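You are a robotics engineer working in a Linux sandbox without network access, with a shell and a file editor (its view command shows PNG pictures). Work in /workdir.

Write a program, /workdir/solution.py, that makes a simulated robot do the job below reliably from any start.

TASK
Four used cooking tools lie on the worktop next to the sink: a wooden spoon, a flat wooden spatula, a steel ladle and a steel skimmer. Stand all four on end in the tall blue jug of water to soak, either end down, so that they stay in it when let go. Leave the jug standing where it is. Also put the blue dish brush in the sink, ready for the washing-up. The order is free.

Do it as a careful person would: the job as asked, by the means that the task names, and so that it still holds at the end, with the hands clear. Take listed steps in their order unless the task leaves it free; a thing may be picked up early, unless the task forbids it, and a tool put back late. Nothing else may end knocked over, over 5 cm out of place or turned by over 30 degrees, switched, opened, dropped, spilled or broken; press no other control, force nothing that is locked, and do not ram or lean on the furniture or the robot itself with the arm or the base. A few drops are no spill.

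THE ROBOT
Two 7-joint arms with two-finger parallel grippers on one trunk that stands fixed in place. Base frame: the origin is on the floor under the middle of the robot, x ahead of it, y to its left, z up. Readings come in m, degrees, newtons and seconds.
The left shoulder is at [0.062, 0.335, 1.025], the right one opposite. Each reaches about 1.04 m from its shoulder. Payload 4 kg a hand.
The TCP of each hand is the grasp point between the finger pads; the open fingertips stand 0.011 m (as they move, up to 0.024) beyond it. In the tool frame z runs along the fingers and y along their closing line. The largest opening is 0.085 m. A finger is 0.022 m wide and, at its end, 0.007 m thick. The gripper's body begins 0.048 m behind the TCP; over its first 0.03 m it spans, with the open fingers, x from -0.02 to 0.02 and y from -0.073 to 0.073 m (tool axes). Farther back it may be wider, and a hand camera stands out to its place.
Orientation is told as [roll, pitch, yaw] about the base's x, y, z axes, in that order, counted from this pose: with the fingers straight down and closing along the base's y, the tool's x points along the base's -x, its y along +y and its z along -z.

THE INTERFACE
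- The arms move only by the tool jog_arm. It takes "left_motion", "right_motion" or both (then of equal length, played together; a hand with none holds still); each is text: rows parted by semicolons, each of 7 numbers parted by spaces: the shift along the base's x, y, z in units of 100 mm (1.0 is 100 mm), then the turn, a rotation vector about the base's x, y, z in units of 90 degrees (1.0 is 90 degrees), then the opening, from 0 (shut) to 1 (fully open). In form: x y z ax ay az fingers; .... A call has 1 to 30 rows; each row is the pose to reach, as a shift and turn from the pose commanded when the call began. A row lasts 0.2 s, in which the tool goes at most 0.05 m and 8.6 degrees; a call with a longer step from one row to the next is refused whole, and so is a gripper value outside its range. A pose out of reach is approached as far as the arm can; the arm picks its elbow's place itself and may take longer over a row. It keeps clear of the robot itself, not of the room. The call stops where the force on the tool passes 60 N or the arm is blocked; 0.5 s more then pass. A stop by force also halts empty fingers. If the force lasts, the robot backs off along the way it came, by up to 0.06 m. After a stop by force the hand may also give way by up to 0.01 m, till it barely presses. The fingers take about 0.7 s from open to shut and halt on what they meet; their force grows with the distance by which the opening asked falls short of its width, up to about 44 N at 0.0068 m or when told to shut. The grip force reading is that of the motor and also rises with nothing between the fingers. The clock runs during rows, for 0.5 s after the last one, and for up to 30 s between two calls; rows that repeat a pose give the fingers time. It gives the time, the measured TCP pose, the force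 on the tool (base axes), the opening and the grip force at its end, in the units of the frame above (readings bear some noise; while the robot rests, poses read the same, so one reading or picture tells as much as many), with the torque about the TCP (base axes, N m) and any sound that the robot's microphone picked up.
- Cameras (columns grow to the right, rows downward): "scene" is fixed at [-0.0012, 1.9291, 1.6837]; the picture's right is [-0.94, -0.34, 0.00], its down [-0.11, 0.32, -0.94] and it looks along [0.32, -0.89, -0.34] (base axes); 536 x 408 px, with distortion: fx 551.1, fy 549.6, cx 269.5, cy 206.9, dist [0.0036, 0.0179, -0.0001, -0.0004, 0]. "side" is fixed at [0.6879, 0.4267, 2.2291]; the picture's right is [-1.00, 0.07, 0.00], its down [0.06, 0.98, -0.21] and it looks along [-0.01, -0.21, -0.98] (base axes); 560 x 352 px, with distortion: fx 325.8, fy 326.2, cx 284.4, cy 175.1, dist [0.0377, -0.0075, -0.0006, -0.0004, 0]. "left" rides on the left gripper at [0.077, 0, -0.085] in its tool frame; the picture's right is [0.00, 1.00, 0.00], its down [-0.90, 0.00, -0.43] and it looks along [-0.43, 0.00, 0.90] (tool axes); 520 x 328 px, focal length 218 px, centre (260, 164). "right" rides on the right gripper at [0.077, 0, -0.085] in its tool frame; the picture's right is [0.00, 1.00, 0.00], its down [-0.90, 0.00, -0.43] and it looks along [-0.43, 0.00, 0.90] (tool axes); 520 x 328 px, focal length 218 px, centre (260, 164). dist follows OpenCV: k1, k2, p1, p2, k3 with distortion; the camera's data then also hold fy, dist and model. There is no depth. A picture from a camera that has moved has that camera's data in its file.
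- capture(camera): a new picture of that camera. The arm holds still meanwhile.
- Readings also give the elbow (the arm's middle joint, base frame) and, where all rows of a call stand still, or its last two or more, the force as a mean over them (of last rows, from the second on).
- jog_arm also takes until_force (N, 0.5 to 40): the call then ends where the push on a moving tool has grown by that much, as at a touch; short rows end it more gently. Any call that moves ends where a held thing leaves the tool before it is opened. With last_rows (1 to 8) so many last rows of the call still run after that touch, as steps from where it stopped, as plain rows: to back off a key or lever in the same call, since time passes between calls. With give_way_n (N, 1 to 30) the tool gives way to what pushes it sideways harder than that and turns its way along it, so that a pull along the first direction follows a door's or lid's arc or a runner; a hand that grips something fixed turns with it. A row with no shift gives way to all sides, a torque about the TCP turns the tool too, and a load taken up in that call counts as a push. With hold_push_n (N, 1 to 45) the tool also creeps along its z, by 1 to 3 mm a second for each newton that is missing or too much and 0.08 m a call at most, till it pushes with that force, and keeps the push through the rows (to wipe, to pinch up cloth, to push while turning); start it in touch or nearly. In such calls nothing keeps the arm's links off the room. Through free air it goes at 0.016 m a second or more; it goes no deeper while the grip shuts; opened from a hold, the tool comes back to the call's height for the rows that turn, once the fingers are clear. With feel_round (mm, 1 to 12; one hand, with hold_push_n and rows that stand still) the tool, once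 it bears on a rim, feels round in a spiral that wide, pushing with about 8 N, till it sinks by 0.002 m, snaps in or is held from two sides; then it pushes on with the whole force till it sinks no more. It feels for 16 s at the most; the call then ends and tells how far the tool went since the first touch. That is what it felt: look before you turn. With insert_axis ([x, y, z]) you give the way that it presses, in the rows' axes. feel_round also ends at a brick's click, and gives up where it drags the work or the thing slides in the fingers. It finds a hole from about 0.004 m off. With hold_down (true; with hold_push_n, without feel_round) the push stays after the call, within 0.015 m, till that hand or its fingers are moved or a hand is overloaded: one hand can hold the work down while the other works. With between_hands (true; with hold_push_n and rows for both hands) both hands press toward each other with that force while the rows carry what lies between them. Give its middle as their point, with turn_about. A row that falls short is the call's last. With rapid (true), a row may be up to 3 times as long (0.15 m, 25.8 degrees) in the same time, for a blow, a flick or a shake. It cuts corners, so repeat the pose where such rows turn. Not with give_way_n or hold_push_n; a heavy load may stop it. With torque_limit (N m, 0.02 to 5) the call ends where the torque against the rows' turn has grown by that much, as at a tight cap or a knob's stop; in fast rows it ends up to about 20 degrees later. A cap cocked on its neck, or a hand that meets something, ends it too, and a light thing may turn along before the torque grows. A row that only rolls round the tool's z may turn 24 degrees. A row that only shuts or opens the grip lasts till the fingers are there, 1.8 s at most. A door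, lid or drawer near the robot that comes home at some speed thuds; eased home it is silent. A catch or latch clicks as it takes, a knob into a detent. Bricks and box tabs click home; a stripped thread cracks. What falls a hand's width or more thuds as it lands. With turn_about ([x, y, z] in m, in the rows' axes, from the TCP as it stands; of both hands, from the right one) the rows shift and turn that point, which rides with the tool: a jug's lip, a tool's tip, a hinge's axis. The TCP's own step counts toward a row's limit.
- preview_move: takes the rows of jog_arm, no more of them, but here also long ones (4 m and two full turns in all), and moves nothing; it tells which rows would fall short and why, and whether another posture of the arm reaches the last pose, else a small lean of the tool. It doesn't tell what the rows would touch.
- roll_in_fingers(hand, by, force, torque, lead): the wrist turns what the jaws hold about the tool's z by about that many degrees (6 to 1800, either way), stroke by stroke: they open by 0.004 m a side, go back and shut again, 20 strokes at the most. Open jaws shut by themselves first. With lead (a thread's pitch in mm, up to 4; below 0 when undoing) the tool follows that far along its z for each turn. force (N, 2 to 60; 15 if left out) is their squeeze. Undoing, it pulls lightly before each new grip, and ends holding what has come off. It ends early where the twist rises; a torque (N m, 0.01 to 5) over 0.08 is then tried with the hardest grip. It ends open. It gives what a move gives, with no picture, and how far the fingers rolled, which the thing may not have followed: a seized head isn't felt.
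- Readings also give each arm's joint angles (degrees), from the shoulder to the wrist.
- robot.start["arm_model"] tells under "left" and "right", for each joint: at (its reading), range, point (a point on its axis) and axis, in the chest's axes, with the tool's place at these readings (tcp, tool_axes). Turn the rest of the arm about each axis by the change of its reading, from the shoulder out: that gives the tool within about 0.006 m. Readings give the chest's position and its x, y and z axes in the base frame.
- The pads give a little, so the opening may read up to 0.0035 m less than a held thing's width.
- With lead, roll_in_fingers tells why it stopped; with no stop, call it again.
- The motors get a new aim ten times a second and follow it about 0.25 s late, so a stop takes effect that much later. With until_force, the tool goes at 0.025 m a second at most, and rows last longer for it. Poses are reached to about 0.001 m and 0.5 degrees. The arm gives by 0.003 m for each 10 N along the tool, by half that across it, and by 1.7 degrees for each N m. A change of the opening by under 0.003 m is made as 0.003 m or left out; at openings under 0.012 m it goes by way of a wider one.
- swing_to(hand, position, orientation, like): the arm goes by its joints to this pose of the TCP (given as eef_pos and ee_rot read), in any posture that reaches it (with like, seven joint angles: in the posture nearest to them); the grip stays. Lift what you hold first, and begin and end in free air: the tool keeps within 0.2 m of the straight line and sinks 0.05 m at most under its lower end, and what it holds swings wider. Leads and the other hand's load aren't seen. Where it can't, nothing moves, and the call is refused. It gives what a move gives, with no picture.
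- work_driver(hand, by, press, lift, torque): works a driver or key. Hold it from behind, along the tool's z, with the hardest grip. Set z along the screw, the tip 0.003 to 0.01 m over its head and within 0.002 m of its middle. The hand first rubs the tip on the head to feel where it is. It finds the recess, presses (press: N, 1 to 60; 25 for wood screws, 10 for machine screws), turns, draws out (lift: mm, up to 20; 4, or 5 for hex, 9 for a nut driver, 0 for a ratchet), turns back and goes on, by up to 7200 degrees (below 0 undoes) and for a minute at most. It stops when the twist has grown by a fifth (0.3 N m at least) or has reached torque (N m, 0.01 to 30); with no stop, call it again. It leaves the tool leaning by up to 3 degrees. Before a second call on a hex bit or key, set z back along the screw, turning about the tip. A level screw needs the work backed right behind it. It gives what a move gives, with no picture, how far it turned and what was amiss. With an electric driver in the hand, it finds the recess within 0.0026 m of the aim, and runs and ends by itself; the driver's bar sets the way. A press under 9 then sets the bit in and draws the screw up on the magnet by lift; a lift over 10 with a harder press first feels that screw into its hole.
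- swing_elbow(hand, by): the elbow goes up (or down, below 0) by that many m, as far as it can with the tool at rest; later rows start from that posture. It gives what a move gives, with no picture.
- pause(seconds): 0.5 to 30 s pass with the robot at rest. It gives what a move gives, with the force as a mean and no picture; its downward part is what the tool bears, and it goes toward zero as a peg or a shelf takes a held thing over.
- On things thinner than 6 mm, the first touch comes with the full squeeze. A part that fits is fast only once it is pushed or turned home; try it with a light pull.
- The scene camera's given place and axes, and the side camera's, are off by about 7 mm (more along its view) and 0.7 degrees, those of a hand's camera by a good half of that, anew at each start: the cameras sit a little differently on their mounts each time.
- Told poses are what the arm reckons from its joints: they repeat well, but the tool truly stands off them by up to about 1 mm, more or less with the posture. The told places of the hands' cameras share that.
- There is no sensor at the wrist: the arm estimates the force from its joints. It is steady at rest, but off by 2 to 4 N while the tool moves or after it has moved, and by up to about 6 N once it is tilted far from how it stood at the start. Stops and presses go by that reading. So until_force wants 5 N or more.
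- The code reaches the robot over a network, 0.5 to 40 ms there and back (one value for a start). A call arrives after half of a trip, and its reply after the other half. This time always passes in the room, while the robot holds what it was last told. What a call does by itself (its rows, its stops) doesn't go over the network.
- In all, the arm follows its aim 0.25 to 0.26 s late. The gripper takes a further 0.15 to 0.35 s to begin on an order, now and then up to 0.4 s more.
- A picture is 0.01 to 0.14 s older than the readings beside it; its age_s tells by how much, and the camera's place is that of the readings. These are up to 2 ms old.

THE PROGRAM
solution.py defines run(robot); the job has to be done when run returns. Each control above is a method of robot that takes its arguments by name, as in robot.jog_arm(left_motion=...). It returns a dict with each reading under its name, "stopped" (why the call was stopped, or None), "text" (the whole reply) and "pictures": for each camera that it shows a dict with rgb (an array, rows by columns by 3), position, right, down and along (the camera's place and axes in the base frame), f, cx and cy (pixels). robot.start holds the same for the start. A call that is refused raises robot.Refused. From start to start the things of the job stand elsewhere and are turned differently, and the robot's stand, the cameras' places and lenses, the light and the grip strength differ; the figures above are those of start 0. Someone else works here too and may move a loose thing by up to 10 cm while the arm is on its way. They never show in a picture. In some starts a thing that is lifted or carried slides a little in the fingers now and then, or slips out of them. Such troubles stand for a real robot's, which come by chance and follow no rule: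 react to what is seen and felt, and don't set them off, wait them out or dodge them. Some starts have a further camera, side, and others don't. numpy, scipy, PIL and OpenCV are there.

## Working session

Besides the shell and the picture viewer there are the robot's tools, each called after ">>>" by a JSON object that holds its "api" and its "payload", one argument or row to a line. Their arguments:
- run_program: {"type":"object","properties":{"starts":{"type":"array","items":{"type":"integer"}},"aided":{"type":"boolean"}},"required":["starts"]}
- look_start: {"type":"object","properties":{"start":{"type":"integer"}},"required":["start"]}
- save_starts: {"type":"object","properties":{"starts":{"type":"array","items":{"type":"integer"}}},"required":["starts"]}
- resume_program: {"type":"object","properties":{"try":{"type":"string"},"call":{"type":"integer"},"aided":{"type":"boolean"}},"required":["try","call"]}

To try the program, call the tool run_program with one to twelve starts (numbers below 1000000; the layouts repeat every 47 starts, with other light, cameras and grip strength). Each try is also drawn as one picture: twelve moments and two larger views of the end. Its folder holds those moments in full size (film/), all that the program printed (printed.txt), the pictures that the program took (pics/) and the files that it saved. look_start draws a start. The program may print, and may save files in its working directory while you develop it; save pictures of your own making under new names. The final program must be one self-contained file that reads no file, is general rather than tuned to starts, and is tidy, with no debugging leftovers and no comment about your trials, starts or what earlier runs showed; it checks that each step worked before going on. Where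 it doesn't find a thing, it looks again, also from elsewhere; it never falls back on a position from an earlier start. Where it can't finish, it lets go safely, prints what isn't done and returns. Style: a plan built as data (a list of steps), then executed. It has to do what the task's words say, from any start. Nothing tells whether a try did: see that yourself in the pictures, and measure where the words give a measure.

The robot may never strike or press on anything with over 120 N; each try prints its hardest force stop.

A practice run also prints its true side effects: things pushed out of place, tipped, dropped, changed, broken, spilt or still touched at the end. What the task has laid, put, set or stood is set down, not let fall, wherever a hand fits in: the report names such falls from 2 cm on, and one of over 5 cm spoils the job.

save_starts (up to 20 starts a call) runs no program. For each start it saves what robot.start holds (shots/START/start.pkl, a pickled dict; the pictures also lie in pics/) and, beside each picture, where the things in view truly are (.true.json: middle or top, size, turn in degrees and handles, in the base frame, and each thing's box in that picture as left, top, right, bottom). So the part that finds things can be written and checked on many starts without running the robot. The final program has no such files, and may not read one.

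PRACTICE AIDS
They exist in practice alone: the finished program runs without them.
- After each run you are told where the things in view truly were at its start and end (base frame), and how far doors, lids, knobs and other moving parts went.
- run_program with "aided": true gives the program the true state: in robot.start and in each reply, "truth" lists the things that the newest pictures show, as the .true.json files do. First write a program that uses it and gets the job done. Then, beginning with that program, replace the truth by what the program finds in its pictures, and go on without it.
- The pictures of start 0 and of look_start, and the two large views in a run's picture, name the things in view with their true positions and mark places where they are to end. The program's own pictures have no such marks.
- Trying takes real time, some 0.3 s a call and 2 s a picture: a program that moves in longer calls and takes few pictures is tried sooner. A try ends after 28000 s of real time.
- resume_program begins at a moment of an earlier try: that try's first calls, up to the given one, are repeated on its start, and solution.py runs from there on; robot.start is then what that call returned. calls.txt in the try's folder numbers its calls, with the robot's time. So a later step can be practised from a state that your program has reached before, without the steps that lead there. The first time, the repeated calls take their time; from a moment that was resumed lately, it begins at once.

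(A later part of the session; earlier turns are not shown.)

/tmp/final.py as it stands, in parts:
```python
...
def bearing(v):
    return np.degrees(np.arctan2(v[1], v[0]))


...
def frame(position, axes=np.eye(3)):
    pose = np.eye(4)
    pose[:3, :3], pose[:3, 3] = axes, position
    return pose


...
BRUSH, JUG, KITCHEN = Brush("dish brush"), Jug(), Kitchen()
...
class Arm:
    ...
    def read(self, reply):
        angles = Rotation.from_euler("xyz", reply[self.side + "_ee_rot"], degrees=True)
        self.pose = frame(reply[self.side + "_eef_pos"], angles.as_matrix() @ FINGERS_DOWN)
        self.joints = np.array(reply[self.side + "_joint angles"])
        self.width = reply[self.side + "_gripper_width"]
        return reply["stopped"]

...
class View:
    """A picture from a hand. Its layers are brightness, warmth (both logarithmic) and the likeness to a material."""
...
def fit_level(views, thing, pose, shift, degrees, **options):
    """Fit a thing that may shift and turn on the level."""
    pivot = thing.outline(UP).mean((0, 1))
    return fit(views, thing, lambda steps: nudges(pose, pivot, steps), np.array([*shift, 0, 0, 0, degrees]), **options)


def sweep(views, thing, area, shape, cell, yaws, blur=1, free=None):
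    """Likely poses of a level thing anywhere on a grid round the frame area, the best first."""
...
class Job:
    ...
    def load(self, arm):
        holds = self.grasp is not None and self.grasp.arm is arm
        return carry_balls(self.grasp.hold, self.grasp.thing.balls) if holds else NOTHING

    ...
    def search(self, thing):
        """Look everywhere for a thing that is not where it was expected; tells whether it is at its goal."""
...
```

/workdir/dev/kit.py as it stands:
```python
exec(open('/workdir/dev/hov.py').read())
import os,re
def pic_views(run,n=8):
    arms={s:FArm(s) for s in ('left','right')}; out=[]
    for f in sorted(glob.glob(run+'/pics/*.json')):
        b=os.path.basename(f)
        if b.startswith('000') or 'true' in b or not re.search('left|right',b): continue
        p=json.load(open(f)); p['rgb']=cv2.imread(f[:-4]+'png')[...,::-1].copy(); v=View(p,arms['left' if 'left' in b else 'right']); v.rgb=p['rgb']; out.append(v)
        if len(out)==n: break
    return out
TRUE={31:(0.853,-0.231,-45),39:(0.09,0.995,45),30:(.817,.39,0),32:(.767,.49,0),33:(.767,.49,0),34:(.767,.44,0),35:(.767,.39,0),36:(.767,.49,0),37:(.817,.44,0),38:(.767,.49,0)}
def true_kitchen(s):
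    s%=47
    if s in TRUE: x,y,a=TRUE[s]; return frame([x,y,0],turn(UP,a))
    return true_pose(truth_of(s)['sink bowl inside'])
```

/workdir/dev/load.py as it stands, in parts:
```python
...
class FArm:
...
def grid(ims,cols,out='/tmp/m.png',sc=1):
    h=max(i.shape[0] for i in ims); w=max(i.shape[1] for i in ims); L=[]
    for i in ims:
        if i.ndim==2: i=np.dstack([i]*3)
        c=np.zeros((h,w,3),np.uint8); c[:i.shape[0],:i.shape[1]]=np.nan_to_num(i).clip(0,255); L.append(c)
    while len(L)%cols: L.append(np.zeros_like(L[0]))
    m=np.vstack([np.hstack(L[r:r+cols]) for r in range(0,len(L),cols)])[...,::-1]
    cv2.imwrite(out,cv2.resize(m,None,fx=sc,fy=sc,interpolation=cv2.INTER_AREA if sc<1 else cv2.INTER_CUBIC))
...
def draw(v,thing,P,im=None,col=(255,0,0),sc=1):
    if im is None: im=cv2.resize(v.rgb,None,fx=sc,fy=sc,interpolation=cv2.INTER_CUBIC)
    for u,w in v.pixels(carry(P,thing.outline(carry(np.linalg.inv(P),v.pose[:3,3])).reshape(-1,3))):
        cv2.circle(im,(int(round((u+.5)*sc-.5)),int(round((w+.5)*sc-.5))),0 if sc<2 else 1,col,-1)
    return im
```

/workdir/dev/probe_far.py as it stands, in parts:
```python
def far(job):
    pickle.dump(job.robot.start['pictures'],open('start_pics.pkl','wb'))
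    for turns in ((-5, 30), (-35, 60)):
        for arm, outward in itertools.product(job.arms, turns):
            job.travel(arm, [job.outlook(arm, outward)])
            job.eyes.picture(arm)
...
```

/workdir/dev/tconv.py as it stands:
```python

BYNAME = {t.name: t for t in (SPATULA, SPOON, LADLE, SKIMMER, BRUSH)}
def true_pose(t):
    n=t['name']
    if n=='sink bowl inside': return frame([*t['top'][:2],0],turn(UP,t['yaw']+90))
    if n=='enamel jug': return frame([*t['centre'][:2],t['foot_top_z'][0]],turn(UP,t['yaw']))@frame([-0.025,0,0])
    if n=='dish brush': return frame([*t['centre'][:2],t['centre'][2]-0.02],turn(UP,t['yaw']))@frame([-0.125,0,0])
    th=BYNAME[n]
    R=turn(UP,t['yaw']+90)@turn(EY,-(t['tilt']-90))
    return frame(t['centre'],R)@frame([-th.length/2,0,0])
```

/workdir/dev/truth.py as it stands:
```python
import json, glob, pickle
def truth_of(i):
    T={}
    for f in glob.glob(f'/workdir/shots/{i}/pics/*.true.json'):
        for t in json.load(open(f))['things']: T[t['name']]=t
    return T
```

```bash
cd /workdir && cat src/f_view.py src/d_world.py && cat dev/hov.py dev/wrap.py /tmp/k1.py; ls runs/042_start78
```

```text
# ---------------------------------------------------------------- pictures

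def ramp(values, low, high):
    return np.clip((values - low) / (high - low), 0, 1)


class View:
    """A picture from a hand. Its layers are brightness, warmth (both logarithmic) and the likeness to a material."""

    def __init__(self, picture, arm):
        self.arm = arm
        axes = np.transpose([picture["right"], picture["down"], picture["along"]])
        self.told = frame(picture["position"], Rotation.from_matrix(axes).as_matrix())
        self.focus = picture["f"]
        self.centre = np.array([picture["cx"], picture["cy"]]) - 0.5
        rgb = picture["rgb"].astype(np.float32)
        self.light = np.log(rgb.mean(-1) + 10)
        red, green, blue = np.moveaxis(np.log(rgb + 10), -1, 0)
        self.hidden = self.finger_shadow(arm.width)
        warmth, redness = red - blue, red - green
        grey = ~self.hidden & (np.abs(redness - 0.05) < 0.2) & (np.abs(warmth - 0.1) < 0.4) & (self.light > 4.2)
        self.warmth, self.redness = (tint - (np.median(tint[grey]) if grey.any() else 0) for tint in (warmth, redness))
        self.cache = {}

    @property
    def pose(self):
        return self.told @ self.arm.mount

    def finger_shadow(self, width):
        """The pixels that the hand's own fingers cover."""
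        mask = np.zeros(self.light.shape, np.uint8)
        tip, half = fingertip_reach(width), width / 2
        sections = [(0.012, half - 0.002, half + 0.010, tip + 0.003), (0.013, half - 0.002, half + 0.015, tip - 0.036),
                    (0.019, half - 0.008, half + 0.025, tip - 0.048), (0.02, half / 2, 0.05 + half / 2, -0.058),
                    (0.02, half / 2, 0.05 + half / 2, -0.066), (0.042, -0.01, 0.06, -0.07)]
        for side, pair in itertools.product((1, -1), zip(sections, sections[1:])):
            corners = np.array([[x, side * y, z] for depth, *ys, z in pair for x in (depth, -depth) for y in ys])
            local = (corners - CAMERA_PLACE) @ CAMERA_AXES
            pixels = local[:, :2] / local[:, 2:] * self.focus + self.centre
            cv2.fillConvexPoly(mask, cv2.convexHull(pixels.astype(np.int32)), 1)
        return mask > 0

    def without(self, balls):
        """The view less the pixels that these balls cover."""
        mask = self.hidden.astype(np.uint8)
        for ball, pixel in zip(balls, self.pixels(balls[:, :3])):
            radius = round((ball[3] + 0.002) / self.pixel_size(ball[:3])) + 1
            cv2.circle(mask, tuple(np.rint(pixel).astype(int).tolist()), radius, 1, -1)
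        rest = copy.copy(self)
        rest.hidden, rest.cache = mask > 0, {}
        return rest

    def likeness(self, material):
        warmth, redness = (cv2.GaussianBlur(tint, (0, 0), 0.6) for tint in (self.warmth, self.redness))
        if material == "wood":
            return ramp(warmth, 0.1, 0.3) * ramp(redness - 0.5 * warmth, 0.12, 0.04)
        if material == "blue":
            return ramp(-warmth, 0.15, 0.4)
        if material == "green":
            return ramp(-redness, 0.1, 0.25) * ramp(warmth - redness, 0.0, 0.1)
        return ramp(np.abs(warmth), 0.4, 0.2)

    def layers(self, material, blur):
        if (material, blur) not in self.cache:
            stack = cv2.GaussianBlur(np.dstack([self.light, self.warmth, self.likeness(material)]), (0, 0), 0.5 * blur)
            stack[self.hidden] = np.nan
            self.cache[material, blur] = stack
        return self.cache[material, blur]

    def pixels(self, points):
        local = (points - self.pose[:3, 3]) @ self.pose[:3, :3]
        slopes = local[..., :2] / np.maximum(local[..., 2:], 1e-3)
        return np.clip(slopes * self.focus + self.centre, -99, 9999)

    def rays(self, pixels):
        return np.c_[(pixels - self.centre) / self.focus, np.ones(len(pixels))] @ self.pose[:3, :3].T

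    def on_level(self, pixels, height):
        rays = self.rays(pixels)
        return self.pose[:3, 3] + rays * (height - self.pose[2, 3]) / np.minimum(rays[:, 2:], -1e-3)

    def pixel_size(self, point):
        return max((point - self.pose[:3, 3]) @ self.pose[:3, 2], 0.05) / self.focus

    def sample(self, points, material, blur=1):
        return look_up(self.layers(material, blur), self.pixels(points))


def look_up(layers, pixels):
    """The layers at these pixels; nan outside the picture."""
    places = pixels.astype(np.float32).reshape(len(pixels), -1, 2)
    return cv2.remap(layers, places, None, cv2.INTER_LINEAR, borderValue=(np.nan,) * 3).reshape(*pixels.shape[:-1], 3)


def level_grid(shape, cell):
    """Points of a level grid round the origin; its rows run along x."""
    x, y = np.meshgrid(*((np.arange(n) - (n - 1) / 2) * cell for n in shape), indexing="ij")
    return np.stack([x, y, 0 * x], -1)


def speck_pairs(a, b, spots):
    """Pixels of two views that show the same specks of the worktop, near these spots."""
    cell, reach, pairs = 0.0012, 16, []
    for spot in spots:
        small = a.sample(spot + level_grid((40, 40), cell), "grey")
        large = b.sample(spot + level_grid((40 + 2 * reach, 40 + 2 * reach), cell), "grey")
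        if np.isnan(small).any() or np.isnan(large).any() or small[..., 2].min() < 0.5:
            continue
        specks = [np.clip(p[..., 0] - cv2.GaussianBlur(p[..., 0], (0, 0), 4), -0.06, 0.06) for p in (large, small)]
        match = cv2.matchTemplate(*specks, cv2.TM_CCOEFF_NORMED)
        i, j = np.unravel_index(match.argmax(), match.shape)
        if match[i, j] > 0.4 and 0 < i < 2 * reach and 0 < j < 2 * reach:
            peaks = [k + (p[2] - p[0]) / (4 * p[1] - 2 * p[0] - 2 * p[2] + 1e-9)
                     for k, p in ((i, match[i - 1:i + 2, j]), (j, match[i, j - 1:j + 2]))]
            pairs.append([a.pixels(spot), b.pixels(spot + np.append(np.subtract(peaks, reach) * cell, 0))])
    return np.reshape(pairs, (-1, 2, 2))


def calibrate(arm, matches):
    """Find how the hand's camera sits on its mount, so that its views agree about the worktop."""
    def misfit(error):
        arm.mount = frame(error[:3] * 0.004, Rotation.from_rotvec(error[3:] * 0.007).as_matrix())
        gaps = [(a.on_level(pairs[:, 0], WORKTOP) - b.on_level(pairs[:, 1], WORKTOP)).ravel() / 0.0005
                for a, b, pairs in matches]
        return np.concatenate([error, *gaps])

    misfit(optimize.least_squares(misfit, np.zeros(6), bounds=(-3, 3), loss="cauchy").x)

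# ---------------------------------------------------------------- what is where, and what is in the way

NOTHING = np.zeros((0, 4))


def finger_balls(opening):
    tip = fingertip_reach(opening)
    return np.array([[x, side * (opening / 2 + 0.004), tip - back, 0.005]
                     for side in (1, -1) for x in (0.006, -0.006) for back in (0.005, 0.017, 0.029)])


def hand_balls(opening):
    tip = fingertip_reach(opening)
    links = [[0, side * y, z, r] for side in (1, -1)
             for y, z, r in ((opening / 2 + 0.011, tip - 0.05, 0.016), (0.022 + 0.42 * opening, -0.047, 0.019),
                             (0.042 + 0.13 * opening, -0.072, 0.02), (0, -0.06, 0.021))]
    cameras = [[0.082, 0.01, -0.103, 0.02], [0.082, -0.01, -0.103, 0.02], [0.055, 0, -0.12, 0.015],
               [0.055, 0.025, -0.16, 0.026], [0.055, -0.025, -0.16, 0.026]]
    return np.vstack([links, cameras, [0, 0, -0.095, 0.034], beads([0, 0, -0.13], [0, 0, -0.31], 0.046)])


def link_balls(arm, elbows, poses):
    """Balls round the upper arm and the forearm, for each of a stack of postures."""
    wrists = poses[:, :3, 3] - arm.HAND * poses[:, :3, 2]
    t = np.linspace(0, 1, 6)[None, :, None]
    centres = np.concatenate([arm.shoulder + (0.3 + 0.7 * t) * (elbows - arm.shoulder)[:, None],
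                              elbows[:, None] + t * (wrists - elbows)[:, None]], 1)
    return np.concatenate([centres, np.full((*centres.shape[:2], 1), 0.06)], -1)


def ride(poses, balls):
    """Balls that ride on each of a stack of poses."""
    radii = np.broadcast_to(balls[:, 3:], (len(poses), len(balls), 1))
    return np.concatenate([carry(poses, balls[:, :3]), radii], -1)


def levelled(thing, pose):
    """The pose of a thing that lies squarely on the worktop, at the place and bearing of this pose."""
    return frame([*pose[:2, 3], WORKTOP + thing.rest], turn(UP, bearing(pose[:3, 0])))


def heeling(pose):
    """How far a lying thing is rolled over, and to which side."""
    roll = np.degrees(np.arctan2(pose[2, 1], pose[2, 2]))
    return min([0, *RIGHTING], key=lambda heel: abs(heel - abs(roll))) * int(np.sign(roll))


def gap_to_boxes(points, radii, boxes):
    out = np.maximum(boxes[:, 0] - points[..., None, :], points[..., None, :] - boxes[:, 1])
    distance = np.linalg.norm(np.maximum(out, 0), axis=-1) + np.minimum(out.max(-1), 0)
    return (distance.min(-1) - radii).min(-1)


def gap_to_balls(balls, others):
    if not len(others):
        return np.full(len(balls), 1.0)
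    points = balls[..., :3]
    square = (points ** 2).sum(-1)[..., None] + (others[:, :3] ** 2).sum(-1) - 2 * points @ others[:, :3].T
    return (np.sqrt(np.maximum(square, 0)) - others[:, 3] - balls[..., 3:]).min((-1, -2))


class World:
    """The places of the room and its things. Gaps are told for stacks of balls, one value for each stack row."""

    def __init__(self):
        self.kitchen = None
        self.jug = None
        self.lying = {}
        self.soaking = {}
        self.clutter = NOTHING

    @contextlib.contextmanager
    def lacking(self, thing):
        """For a while, the world as it will be once this thing is picked up."""
        pose = self.lying.pop(thing)
        try:
            yield
        finally:
            self.lying[thing] = pose

    def spot(self, x, y, z=WORKTOP):
        return carry(self.kitchen, np.array([x, y, z]))

    def local(self, points):
        return carry(np.linalg.inv(self.kitchen), points)

    def furniture_gap(self, balls):
        if self.kitchen is None:
            return gap_to_boxes(balls[..., :3], balls[..., 3], UNEXPLORED)
        return gap_to_boxes(self.local(balls[..., :3]), balls[..., 3], FURNITURE)

    def jug_gap(self, balls):
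        if self.jug is None:
            return np.full(len(balls), 1.0)
        offset = balls[..., :3] - self.jug[:3, 3]
        section = np.stack([np.hypot(offset[..., 0], offset[..., 1]), offset[..., 2]], -1)
        wall = gap_to_boxes(section, balls[..., 3], np.array([[[JUG_INNER, 0], [JUG_OUTER, JUG_RIM]]]))
        return np.minimum(wall, gap_to_balls(balls, carry_balls(self.jug, JUG_FITTINGS)))

    def balls_of(self, places, but=None):
        return np.vstack([NOTHING] + [carry_balls(pose, thing.balls) for thing, pose in places.items() if thing != but])

    def cover(self, but):
        """Balls that fill the jug and all the things but one."""
        jug = NOTHING if self.jug is None else carry_balls(self.jug, JUG_BALLS)
        return np.vstack([jug, self.balls_of(self.lying, but), self.balls_of(self.soaking, but)])

    def soaking_gap(self, balls):
        return gap_to_balls(balls, self.balls_of(self.soaking))

    def lying_gap(self, balls, but=None):
        return gap_to_balls(balls, np.vstack([self.clutter, self.balls_of(self.lying, but)]))

    def loose_gap(self, balls, but=None):
        return np.minimum.reduce([self.jug_gap(balls), self.soaking_gap(balls), self.lying_gap(balls, but)])

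    def gap(self, balls, but=None):
        return np.minimum(self.furniture_gap(balls), self.loose_gap(balls, but))

    def is_pinned(self, tool):
        """Whether the loop of another tool lies on this one's head."""
        loops = [carry(np.linalg.inv(self.lying[tool]) @ pose, LOOP / 2 * EX)
                 for other, pose in self.lying.items() if other not in (tool, BRUSH)]
        return tool is not BRUSH and any(abs(y) < tool.half_width(s) for s, y, _ in loops)

    def over_worktop(self, points, margin):
        """Whether points lie over the bare worktop beside the sink, by this margin."""
        x, y = np.moveaxis(self.local(points), -1, 0)[:2]
        return (x > FRONT_EDGE + margin) & (x < WALL - margin) & (y > END_EDGE + margin) & (y < -0.27 - margin)

exec(open('/workdir/dev/load.py').read())
def world_of(r):
    w=World(); W=r['world']; w.kitchen,w.jug,w.clutter=W['kitchen'],W['jug'],W['clutter']
    w.lying={BYNAME[n]:p for n,p in W['lying'].items()}; w.soaking={BYNAME[n]:p for n,p in W['soaking'].items()}; return w
def cap(f):
    r=pickle.load(open(f,'rb')); (cam,pic),=r['pictures'].items(); a=FArm(cam); a.pose,a.width=r['poses'][cam]; a.mount=r['mounts'][cam]
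    v=View(pic,a); v.rgb=pic['rgb']; v.truth=r['truth']; v.file=f; v.r=r
    th=[t for t in THINGS if f.endswith(t.name.split()[-1]+'.pkl')]
    return v,world_of(r),(th[0] if th else None)

# ======== development wrapper: logging only ========
import pickle, time, sys, traceback
np.set_printoptions(precision=3,suppress=True,linewidth=200)
BYNAME = {t.name: t for t in THINGS}
def true_pose(t):
    n=t['name']
    if n=='sink bowl inside': return frame([*t['top'][:2],0],turn(UP,t['yaw']+90))
    if n=='enamel jug': return frame([*t['centre'][:2],t['foot_top_z'][0]],turn(UP,t['yaw']))@frame([-0.025,0,0])
    if n=='dish brush': return frame([*t['centre'][:2],t['centre'][2]-0.02],turn(UP,t['yaw']))@frame([-0.125,0,0])
    th=BYNAME[n]
    return frame(t['centre'],turn(UP,t['yaw']+90)@turn(EY,-(t['tilt']-90)))@frame([-th.length/2,0,0])
class Spy:
    def __init__(s,r):
        s.r=r; s.start=r.start; s.Refused=r.Refused; s.T={t['name']:t for t in r.start.get('truth',[])}; s.n=0; s.calls=0; s.t=0; s.job=None; s.lines=open('log.txt','w'); s.raw=open('raw.txt','w')
    def __getattr__(s,name):
        f=getattr(s.r,name)
        def call(**k):
            s.calls+=1
            try: rep=f(**k)
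            except s.r.Refused as e:
                log('   REFUSED',name,str(e)[:150],k.get('like') and np.round(k['like']),s.job.busy and s.job.busy.joints); raise
            s.t=rep.get('t',s.t); s.last=rep
            sd=k.get('hand') or k.get('camera') or ('left' if 'left_motion' in k else 'right')
            if name in('jog_arm','swing_to'): print(s.calls,name[:5],sd[0],'n%d'%(k.get(sd+'_motion','').count(';')+1),k.get('until_force',''),rep[sd+'_eef_pos'],'F',rep[sd+'_wrist_force'],'w',rep[sd+'_gripper_width'],rep[sd+'_grasp_force'],np.round(rep[sd+'_joint angles']).astype(int),'|',rep['text'].split('\n')[0][:330],file=s.raw,flush=True)
            if rep.get('stopped') and 'until_force' not in k: log('   stop',name,rep['stopped'][:90])
            if name=='capture':
                s.n+=1; old=dict(s.T); s.T.update({t['name']:t for t in rep.get('truth') or []}); j=s.job
                for n,t in s.T.items():
                    th=BYNAME.get(n)
                    if n in old and 'centre' in t and not(j.grasp and j.grasp.thing is th) and th not in j.world.soaking and np.linalg.norm(np.subtract(t['centre'],old[n]['centre']))>0.004 and (th is None or th in j.world.lying):
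                        log('   (truth: %s'%n,old[n]['centre'],'->',t['centre'],t.get('yaw'),t.get('tilt'),')')
                fr=[f.name for f in traceback.extract_stack() if f.name in TAGS]; tag=TAGS[fr[-1]] if fr else 'pic'
                if s.thing is not None: tag+='_'+s.thing.name.split()[-1]
                w=j.world
                pickle.dump(dict(pictures=rep['pictures'],truth=s.T,tag=tag,poses={a.side:(a.pose,a.width) for a in j.arms},joints={a.side:a.joints for a in j.arms},mounts={a.side:a.mount for a in j.arms},
                    world=dict(kitchen=w.kitchen,jug=w.jug,clutter=w.clutter,lying={t.name:p for t,p in w.lying.items()},soaking={t.name:p for t,p in w.soaking.items()}),hold=j.grasp and j.grasp.hold),open('cap_%03d_%s.pkl'%(s.n,tag),'wb'))
            return rep
        return call
TAGS=dict(survey='far',scan='near',look_into_jug='check',look_into_sink='sink',look_closely='look',confirm='hover',stand_in_jug='stand',insert='via')
def log(*a): print('%4d %5.0f p%-3d'%(SPY.calls,SPY.t,SPY.n),*a,file=SPY.lines,flush=True)
def spy(owner,name,after=None,before=None):
    f=getattr(owner,name) if owner is not None else globals()[name]
    def g(*a,**k):
        if before: before(*a,**k)
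        t0=time.process_time()
        try: r=f(*a,**k)
        except Trouble as e:
            if name in('advance','survey','rest','lay'): log('TROUBLE in',name,e)
            raise
        if after:
            try: after(r,time.process_time()-t0,*a,**k)
            except Exception: log('logerr',name,traceback.format_exc()[-300:])
        return r
    if owner is None: globals()[name]=g
    else: setattr(owner,name,g)
def off(pose,th,mid=None):
    if pose is None: return 'None'
    if th.name not in SPY.T: return carry(pose,th.length/2*EX)
    t=SPY.T[th.name]; c=np.array([th.length/2,0,0.02 if th is BRUSH else 0])
    return '%s yaw%.0f tilt%d'%(np.round(1000*pose[:3,:3].T@(t['centre']-carry(pose,c))),(t['yaw']+(0 if th is BRUSH else 90)-bearing(pose[:3,0])+90)%180-90,t['tilt'])
def short(th): return th.name.split()[-1]
def a_lying(r,dt,views,thing,world,search=True):
    if thing is SPY.thing or SPY.thing is None or search: log('  lying',short(thing),'search' if search else '',off(r,thing),'' if r is None else 'c%.2f'%clearness([v.without(world.cover(thing)) for v in views],thing,r),'%.1fs'%dt)
spy(None,'find_lying',a_lying)
spy(None,'still_lies',lambda r,dt,v,t,w,s: log('  still',r,off(w.lying[t],t)))
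def perr(P,n,pt=np.zeros(3)):
    if P is None or n not in SPY.T: return P if P is None else P[:2,3]
    d=np.linalg.inv(true_pose(SPY.T[n]))@P; return np.round(np.r_[(carry(d,pt)-pt)[:2]*1000,bearing(d[:3,0])],1)
spy(None,'find_kitchen',lambda r,dt,v: log('  kitchen',perr(r,'sink bowl inside',np.array([0,-0.6,0])),'%.1fs'%dt))
spy(None,'find_jug',lambda r,dt,v,w,k: log('  jug',perr(r,'enamel jug'),'' if r is None else 'c%.2f'%clearness(v,JUG,r,0.6,1.0,2)))
spy(None,'lies_in_sink',lambda r,dt,v,t,w: log('  in sink',r))
spy(None,'jug_is_below',lambda r,dt,v,w: log('  below',r))
spy(None,'find_soaking',lambda r,dt,v,t,w,p,h: log('  soaking',short(t),off(r,t),'' if r is None else 'az%.0f'%bearing(r[:3,0])))
spy(None,'find_hold',lambda r,dt,v,g: log('  hold',off(g.arm.pose@g.hold,g.thing),'->',off(None if r is None else g.arm.pose@r,g.thing)))
spy(Planner,'next_move',lambda r,dt,s,th,rt: log('  move',short(th),r[0].arm.side,np.round(r[0].way,2),'' if r[1] is None else 'relay to %s heel %.0f->%.0f'%(s.world.local(r[1][:3,3]),heeling(s.world.lying[th]),np.degrees(np.arctan2(r[1][2,1],r[1][2,2]))),'%.1fs'%dt))
def a_ins(r,dt,s,arm,tool,hold,blocked=(),quick=False):
    if not quick: log('  insertion',None if r is None else 'az%.0f lean%.0f risk%.1f'%(bearing((r[-1]@hold)[:3,0]),np.degrees(np.arccos((r[-1]@hold)[2,0])),s.insertion_risk(tool,hold,r)),'%.1fs'%dt)
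spy(Planner,'insertion',a_ins)
spy(Planner,'route',lambda r,dt,s,arm,goal,load: (r is None or len(r)>1) and log('  route',r and len(r),arm.joints.round(),goal.round(),len(load)>0,'%.1fs'%dt))
spy(Planner,'way_up',lambda r,dt,*a: r is None and log('  no way up'))
spy(Job,'feel',lambda r,dt,s,arm,poses,step: r and log('  felt',np.round(1000*(arm.pose-poses[-1])[:3,3]),SPY.last[arm.side+'_wrist_force']))
spy(Job,'take',lambda r,dt,s,g: log('  taken w',g.arm.width,SPY.last[g.arm.side+'_grasp_force']))
spy(Job,'insert',lambda r,dt,s,p: log('  inserted',r,s.busy.joints.round()))
spy(Job,'advance',lambda r,dt,s,th,**k: log('advance',short(th),r),lambda s,th,**k: setattr(SPY,'thing',th))
spy(Job,'search',None,lambda s,th: log('SEARCH',short(th)))
spy(Job,'lay')
spy(Arm,'can_glide',lambda r,dt,s,p: r or log('  cannot glide',SPY.last['text'][:200],s.joints.round()))
_init=Job.__init__
def init(s,robot): _init(s,robot); robot.job=s
Job.__init__=init
_run=run
def run(robot):
    global SPY
    SPY=Spy(robot); SPY.thing=None; t0=time.process_time()
    _run(SPY)
    log('END cpu %.0fs'%(time.process_time()-t0))
    L=open('log.txt').read().splitlines(); print('calls',SPY.calls,'pics',SPY.n,'t',SPY.t,'troubles:',dict(__import__('collections').Counter(l.split('TROUBLE in ')[1].replace('advance ','').replace('the ','').replace('wooden ','')[:34] for l in L if 'TROUBLE' in l)))
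exec(open('/workdir/dev/kit.py').read())
print(sorted({tuple(np.round([*true_kitchen(s)[:2,3],bearing(true_kitchen(s)[:3,0])],2).tolist()) for s in range(40)}))
for s in (31,39):
  V=pic_views('runs/041_start%d'%s); K=true_kitchen(s)
  for views in (V[:4],V):
    guesses = sweep(views, KITCHEN, frame([0.7, 0, 0]), (250, 360), 0.008, np.arange(-75, 76, 1.5), blur=3)
    top = level_grid((8, 9), 0.07).reshape(-1, 3) + [0.02, -0.63, WORKTOP]
    print(s,len(views),'true: like %.3f'%(likeness_at(views,'grey',carry(K,top)[None])[0]*len(views)),'support',support(views,KITCHEN,K[None]),support(views,KITCHEN,K[None],3),(np.nan_to_num([edges(view, KITCHEN, K[None], 2)[0] for view in views]).max(0)>0.35).mean())
    for g in guesses[:6]:
        p,val=fit_level(views,KITCHEN,g,(0.015,0.015),1.5,blurs=(4,3,2,2,1,1))
        print('   ',perr(g,K).round(),'like %.3f'%(likeness_at(views,'grey',carry(g,top)[None])[0]*len(views)),perr(p,K).round(),'%.3f'%val,'%.2f'%(np.nan_to_num([edges(view, KITCHEN, p[None], 2)[0] for view in views]).max(0)>0.35).mean())
  grid([draw(v,KITCHEN,K,np.dstack([255*v.likeness('grey')]*3).astype(np.uint8)//2+v.rgb//2) for v in V],4,'/tmp/k%d.png'%s,0.8)
a=np.vstack([cv2.imread('/tmp/k31.png'),cv2.imread('/tmp/k39.png')]); cv2.imwrite('/tmp/m.png',a)
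calls.txt
cap_001_pic.pkl
cap_002_pic.pkl
cap_003_pic.pkl
cap_004_pic.pkl
cap_005_pic.pkl
cap_006_pic.pkl
cap_007_pic.pkl
cap_008_pic.pkl
film
film.png
log.txt
pics
printed.txt
raw.txt
solution.py
start_pics.pkl
```

```bash
cd /workdir && cat dev/load.py && cat > dev/kdata.py <<'EOF'
exec(open('/workdir/dev/kit.py').read())
def far_sets():
    """start number -> list of views"""
    sets={}
    for run in sorted(glob.glob('runs/*_start*')):
        s=int(run.split('start')[1])
        fs=sorted(glob.glob(run+'/cap_00[1-8]_far.pkl')) or (sorted(glob.glob(run+'/cap_00[1-8]_pic.pkl')) if run.startswith('runs/042') else [])
        if len(fs)>=4 and fs[0].split('/')[-1].startswith('cap_001') and len(fs)>len(sets.get(s,('',[]))[1]): sets[s]=(run,fs)
    out={}
    for s,(run,fs) in sets.items():
        vs=[]
        for f in fs:
            r=pickle.load(open(f,'rb')); (cam,pic),=r['pictures'].items(); vs.append((cam,pic))
        out[s]=vs
    for s in range(30,40):
        vs=[]
        for f in sorted(glob.glob('runs/041_start%d/pics/*.json'%s)):
            b=os.path.basename(f)
            if b.startswith('000') or 'true' in b or not re.search('left|right',b): continue
            p=json.load(open(f)); p['rgb']=cv2.imread(f[:-4]+'png')[...,::-1].copy(); vs.append(('left' if 'left' in b else 'right',p))
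            if len(vs)==(8 if s in (31,39) else 4): break
        out[s]=vs
    return out
def views_of(vs):
    arms={s:FArm(s) for s in ('left','right')}; out=[]
    for cam,p in vs:
        v=View(p,arms[cam]); v.rgb=p['rgb']; out.append(v)
    return out
if __name__=='__main__' and not os.path.exists('/tmp/far.pkl'):
    pickle.dump(far_sets(),open('/tmp/far.pkl','wb'))
FAR=pickle.load(open('/tmp/far.pkl','rb'))
EOF
OMP_NUM_THREADS=1 python3 - <<'EOF'
exec(open('/workdir/dev/kdata.py').read())
print(len(FAR), {s:len(v) for s,v in FAR.items()})
import collections
st=collections.defaultdict(list)
for s in FAR:
    K=true_kitchen(s); st[tuple(np.round([*K[:2,3],bearing(K[:3,0])],2).tolist())].append(s)
for k,v in sorted(st.items()): print(k,v)
EOF
```

```text
import sys,time,glob,pickle; sys.path.insert(0,'/workdir/dev')
from truth import *
for f in sorted(glob.glob('/workdir/src/[a-h]_*.py'))+['/workdir/dev/tconv.py']: exec(compile(open(f).read(),f,'exec'))
np.set_printoptions(precision=3,suppress=True,linewidth=200)
class F: pass
def fake(i):
    r=F(); r.start=pickle.load(open(f'/workdir/shots/{i%47}/start.pkl','rb')); return r
class FArm:
    def __init__(s,side): s.side=side; s.mount=np.eye(4); s.width=0.085
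def load_views(pattern,arms=None):
    arms=arms or {s:FArm(s) for s in ('left','right')}; out=[]
    for f in sorted(glob.glob(pattern)):
        r=pickle.load(open(f,'rb')); (cam,pic),=r['pictures'].items()
        arm=arms.get(cam)
        if arm: arm.pose,arm.width=r['poses'][cam]
        v=View(pic,arm); v.rgb=pic['rgb']; v.truth=r.get('truth'); v.tag=r['tag']; v.file=f; v.cam=cam
        if arm: v.tcp,v.width=r['poses'][cam]
        out.append(v)
    return out
def grid(ims,cols,out='/tmp/m.png',sc=1):
    h=max(i.shape[0] for i in ims); w=max(i.shape[1] for i in ims); L=[]
    for i in ims:
        if i.ndim==2: i=np.dstack([i]*3)
        c=np.zeros((h,w,3),np.uint8); c[:i.shape[0],:i.shape[1]]=np.nan_to_num(i).clip(0,255); L.append(c)
    while len(L)%cols: L.append(np.zeros_like(L[0]))
    m=np.vstack([np.hstack(L[r:r+cols]) for r in range(0,len(L),cols)])[...,::-1]
    cv2.imwrite(out,cv2.resize(m,None,fx=sc,fy=sc,interpolation=cv2.INTER_AREA if sc<1 else cv2.INTER_CUBIC))
STARTS=(0,1,3,4,5,7,9,11,13,17,22,24)
def calibrated(pattern):
    vs=load_views(pattern); T=vs[0].truth; K=true_pose(T['sink bowl inside'])
    spots=carry(K,np.array([[x,y,WORKTOP] for x in np.arange(-0.25,0.3,0.05) for y in np.arange(-0.95,-0.3,0.05)]))
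    for a in {v.arm for v in vs if v.arm}:
        own=[v for v in vs if v.arm is a and v.tag.split('_')[0] in ('far','near','look','hover')][:9]; calibrate(a,[(a,b,speck_pairs(a,b,spots)) for a,b in itertools.combinations(own,2)])
    return vs,T,K
def perr(P,Q,pt=np.zeros(3)):
    d=np.linalg.inv(Q)@P; return np.r_[(carry(d,pt)-pt)[:2]*1000,bearing(d[:3,0])]
def draw(v,thing,P,im=None,col=(255,0,0),sc=1):
    if im is None: im=cv2.resize(v.rgb,None,fx=sc,fy=sc,interpolation=cv2.INTER_CUBIC)
    for u,w in v.pixels(carry(P,thing.outline(carry(np.linalg.inv(P),v.pose[:3,3])).reshape(-1,3))):
        cv2.circle(im,(int(round((u+.5)*sc-.5)),int(round((w+.5)*sc-.5))),0 if sc<2 else 1,col,-1)
    return im
82 {2: 4, 0: 4, 1: 4, 17: 4, 4: 4, 5: 8, 9: 4, 10: 4, 11: 4, 12: 4, 13: 4, 14: 4, 3: 4, 6: 4, 7: 8, 8: 4, 15: 4, 16: 4, 18: 4, 19: 4, 20: 4, 21: 4, 22: 4, 23: 4, 24: 4, 25: 4, 26: 4, 27: 4, 28: 4, 29: 4, 47: 4, 49: 4, 51: 4, 64: 4, 48: 4, 53: 4, 57: 4, 63: 4, 69: 4, 73: 4, 94: 4, 96: 4, 100: 4, 104: 4, 108: 4, 110: 4, 112: 4, 116: 4, 118: 4, 121: 4, 141: 4, 143: 4, 98: 4, 105: 4, 107: 4, 111: 4, 120: 4, 123: 4, 99: 8, 74: 4, 125: 8, 133: 8, 146: 8, 148: 8, 150: 8, 152: 8, 172: 8, 180: 8, 193: 8, 195: 8, 78: 8, 86: 8, 30: 4, 31: 8, 32: 4, 33: 4, 34: 4, 35: 4, 36: 4, 37: 4, 38: 4, 39: 8}
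(0.09, 1.0, 45.0) [133, 180, 86, 39]
(0.23, 0.85, 45.0) [5, 99, 146, 193]
(0.27, 0.89, 45.0) [7, 148, 195]
(0.77, 0.39, 0.0) [17, 3, 24, 25, 64, 118, 111, 35]
(0.77, 0.44, 0.0) [2, 1, 10, 13, 6, 15, 18, 22, 29, 49, 48, 53, 57, 69, 96, 100, 104, 112, 116, 143, 107, 123, 34]
(0.77, 0.49, 0.0) [12, 8, 20, 26, 28, 73, 120, 32, 33, 36, 38]
(0.77, 0.64, 0.0) [0, 47, 94, 141]
(0.82, 0.39, 0.0) [16, 63, 110, 30]
(0.82, 0.44, 0.0) [4, 21, 51, 98, 37]
(0.82, 0.49, 0.0) [14, 19, 23, 27, 108, 121, 74]
(0.85, -0.23, -45.0) [125, 172, 78, 31]
(0.89, -0.27, -45.0) [9, 150]
(0.92, -0.16, -45.0) [11, 105, 152]
```

```bash
cd /workdir && OMP_NUM_THREADS=1 python3 - <<'EOF'
exec(open('/workdir/dev/kdata.py').read())
ims=[]
for s in (78,86):
    V=views_of(FAR[s]); K=true_kitchen(s)
    ims+=[draw(v,KITCHEN,K) for v in V]
grid(ims,4,'/tmp/m.png',0.9)
EOF
```

```text
(no output)
```

View /tmp/m.png

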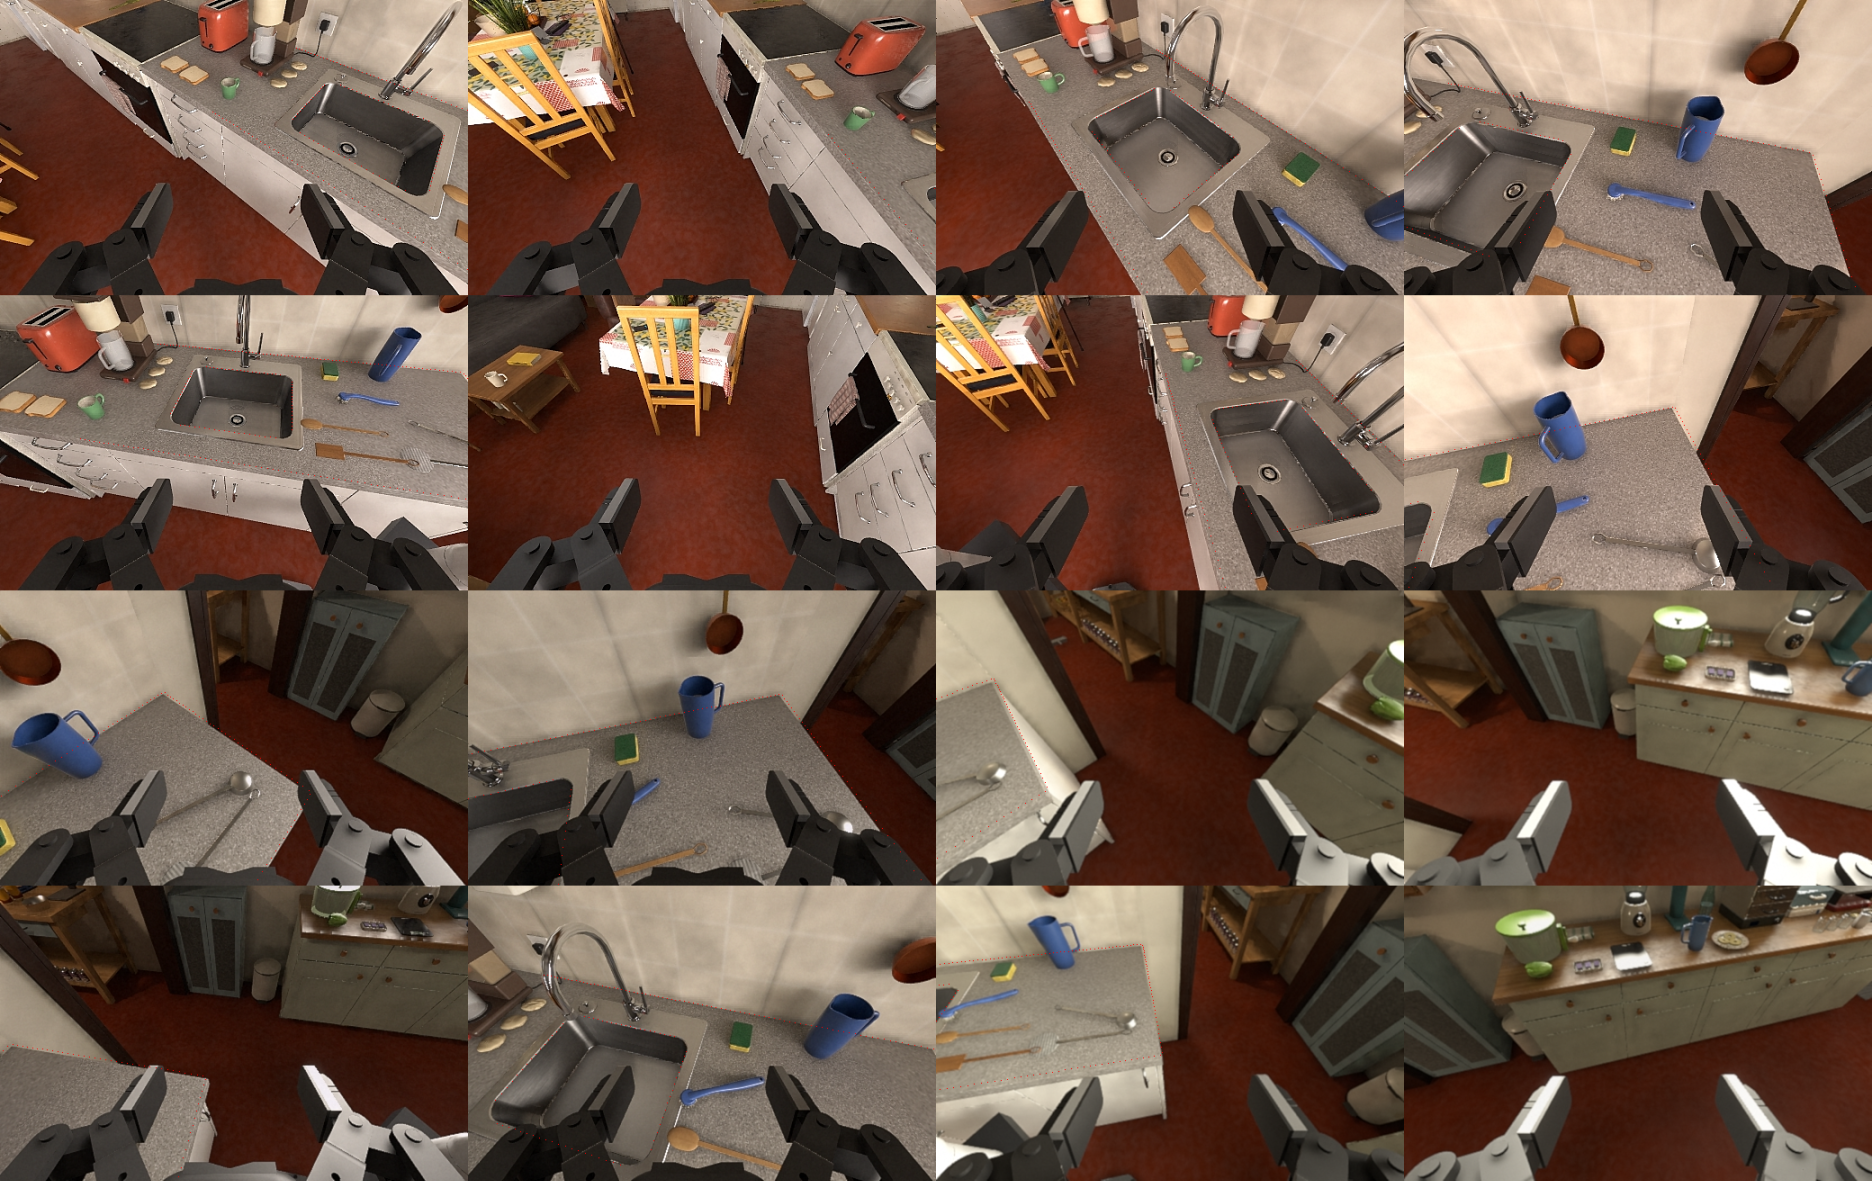

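```bash
cd /workdir && cat > /tmp/k2.py <<'EOF'
import sys
exec(open('/workdir/dev/kdata.py').read())
part=int(sys.argv[1]); out={}
for s in sorted(FAR)[part::2]:
    V=views_of(FAR[s]); K=true_kitchen(s)
    for n in {4,len(V)}:
        views=V[:n]
        guesses = sweep(views, KITCHEN, frame([0.6, 0.1, 0]), (250, 360), 0.008, np.arange(-75, 76, 1.5), blur=3)
        fits=[fit_level(views,KITCHEN,g,(0.015,0.015),1.5,blurs=(4,3,2,2,1,1))[0] for g in guesses[:8]]
        # also slid versions of the truth, refined
        slid=[fit_level(views,KITCHEN,K@frame([0,d,0]),(0.015,0.03),1.5,blurs=(4,3,2,2,1,1),count=200)[0] for d in (0,-0.45,0.45,0.77,1.23)]
        out[s,n]=(guesses[:8],fits,slid)
pickle.dump(out,open('/tmp/kc%d.pkl'%part,'wb'))
EOF
export OMP_NUM_THREADS=1; time (python3 /tmp/k2.py 0 & python3 /tmp/k2.py 1; wait)
```

```text
real	3m46.505s
user	6m50.825s
sys	0m23.659s
```

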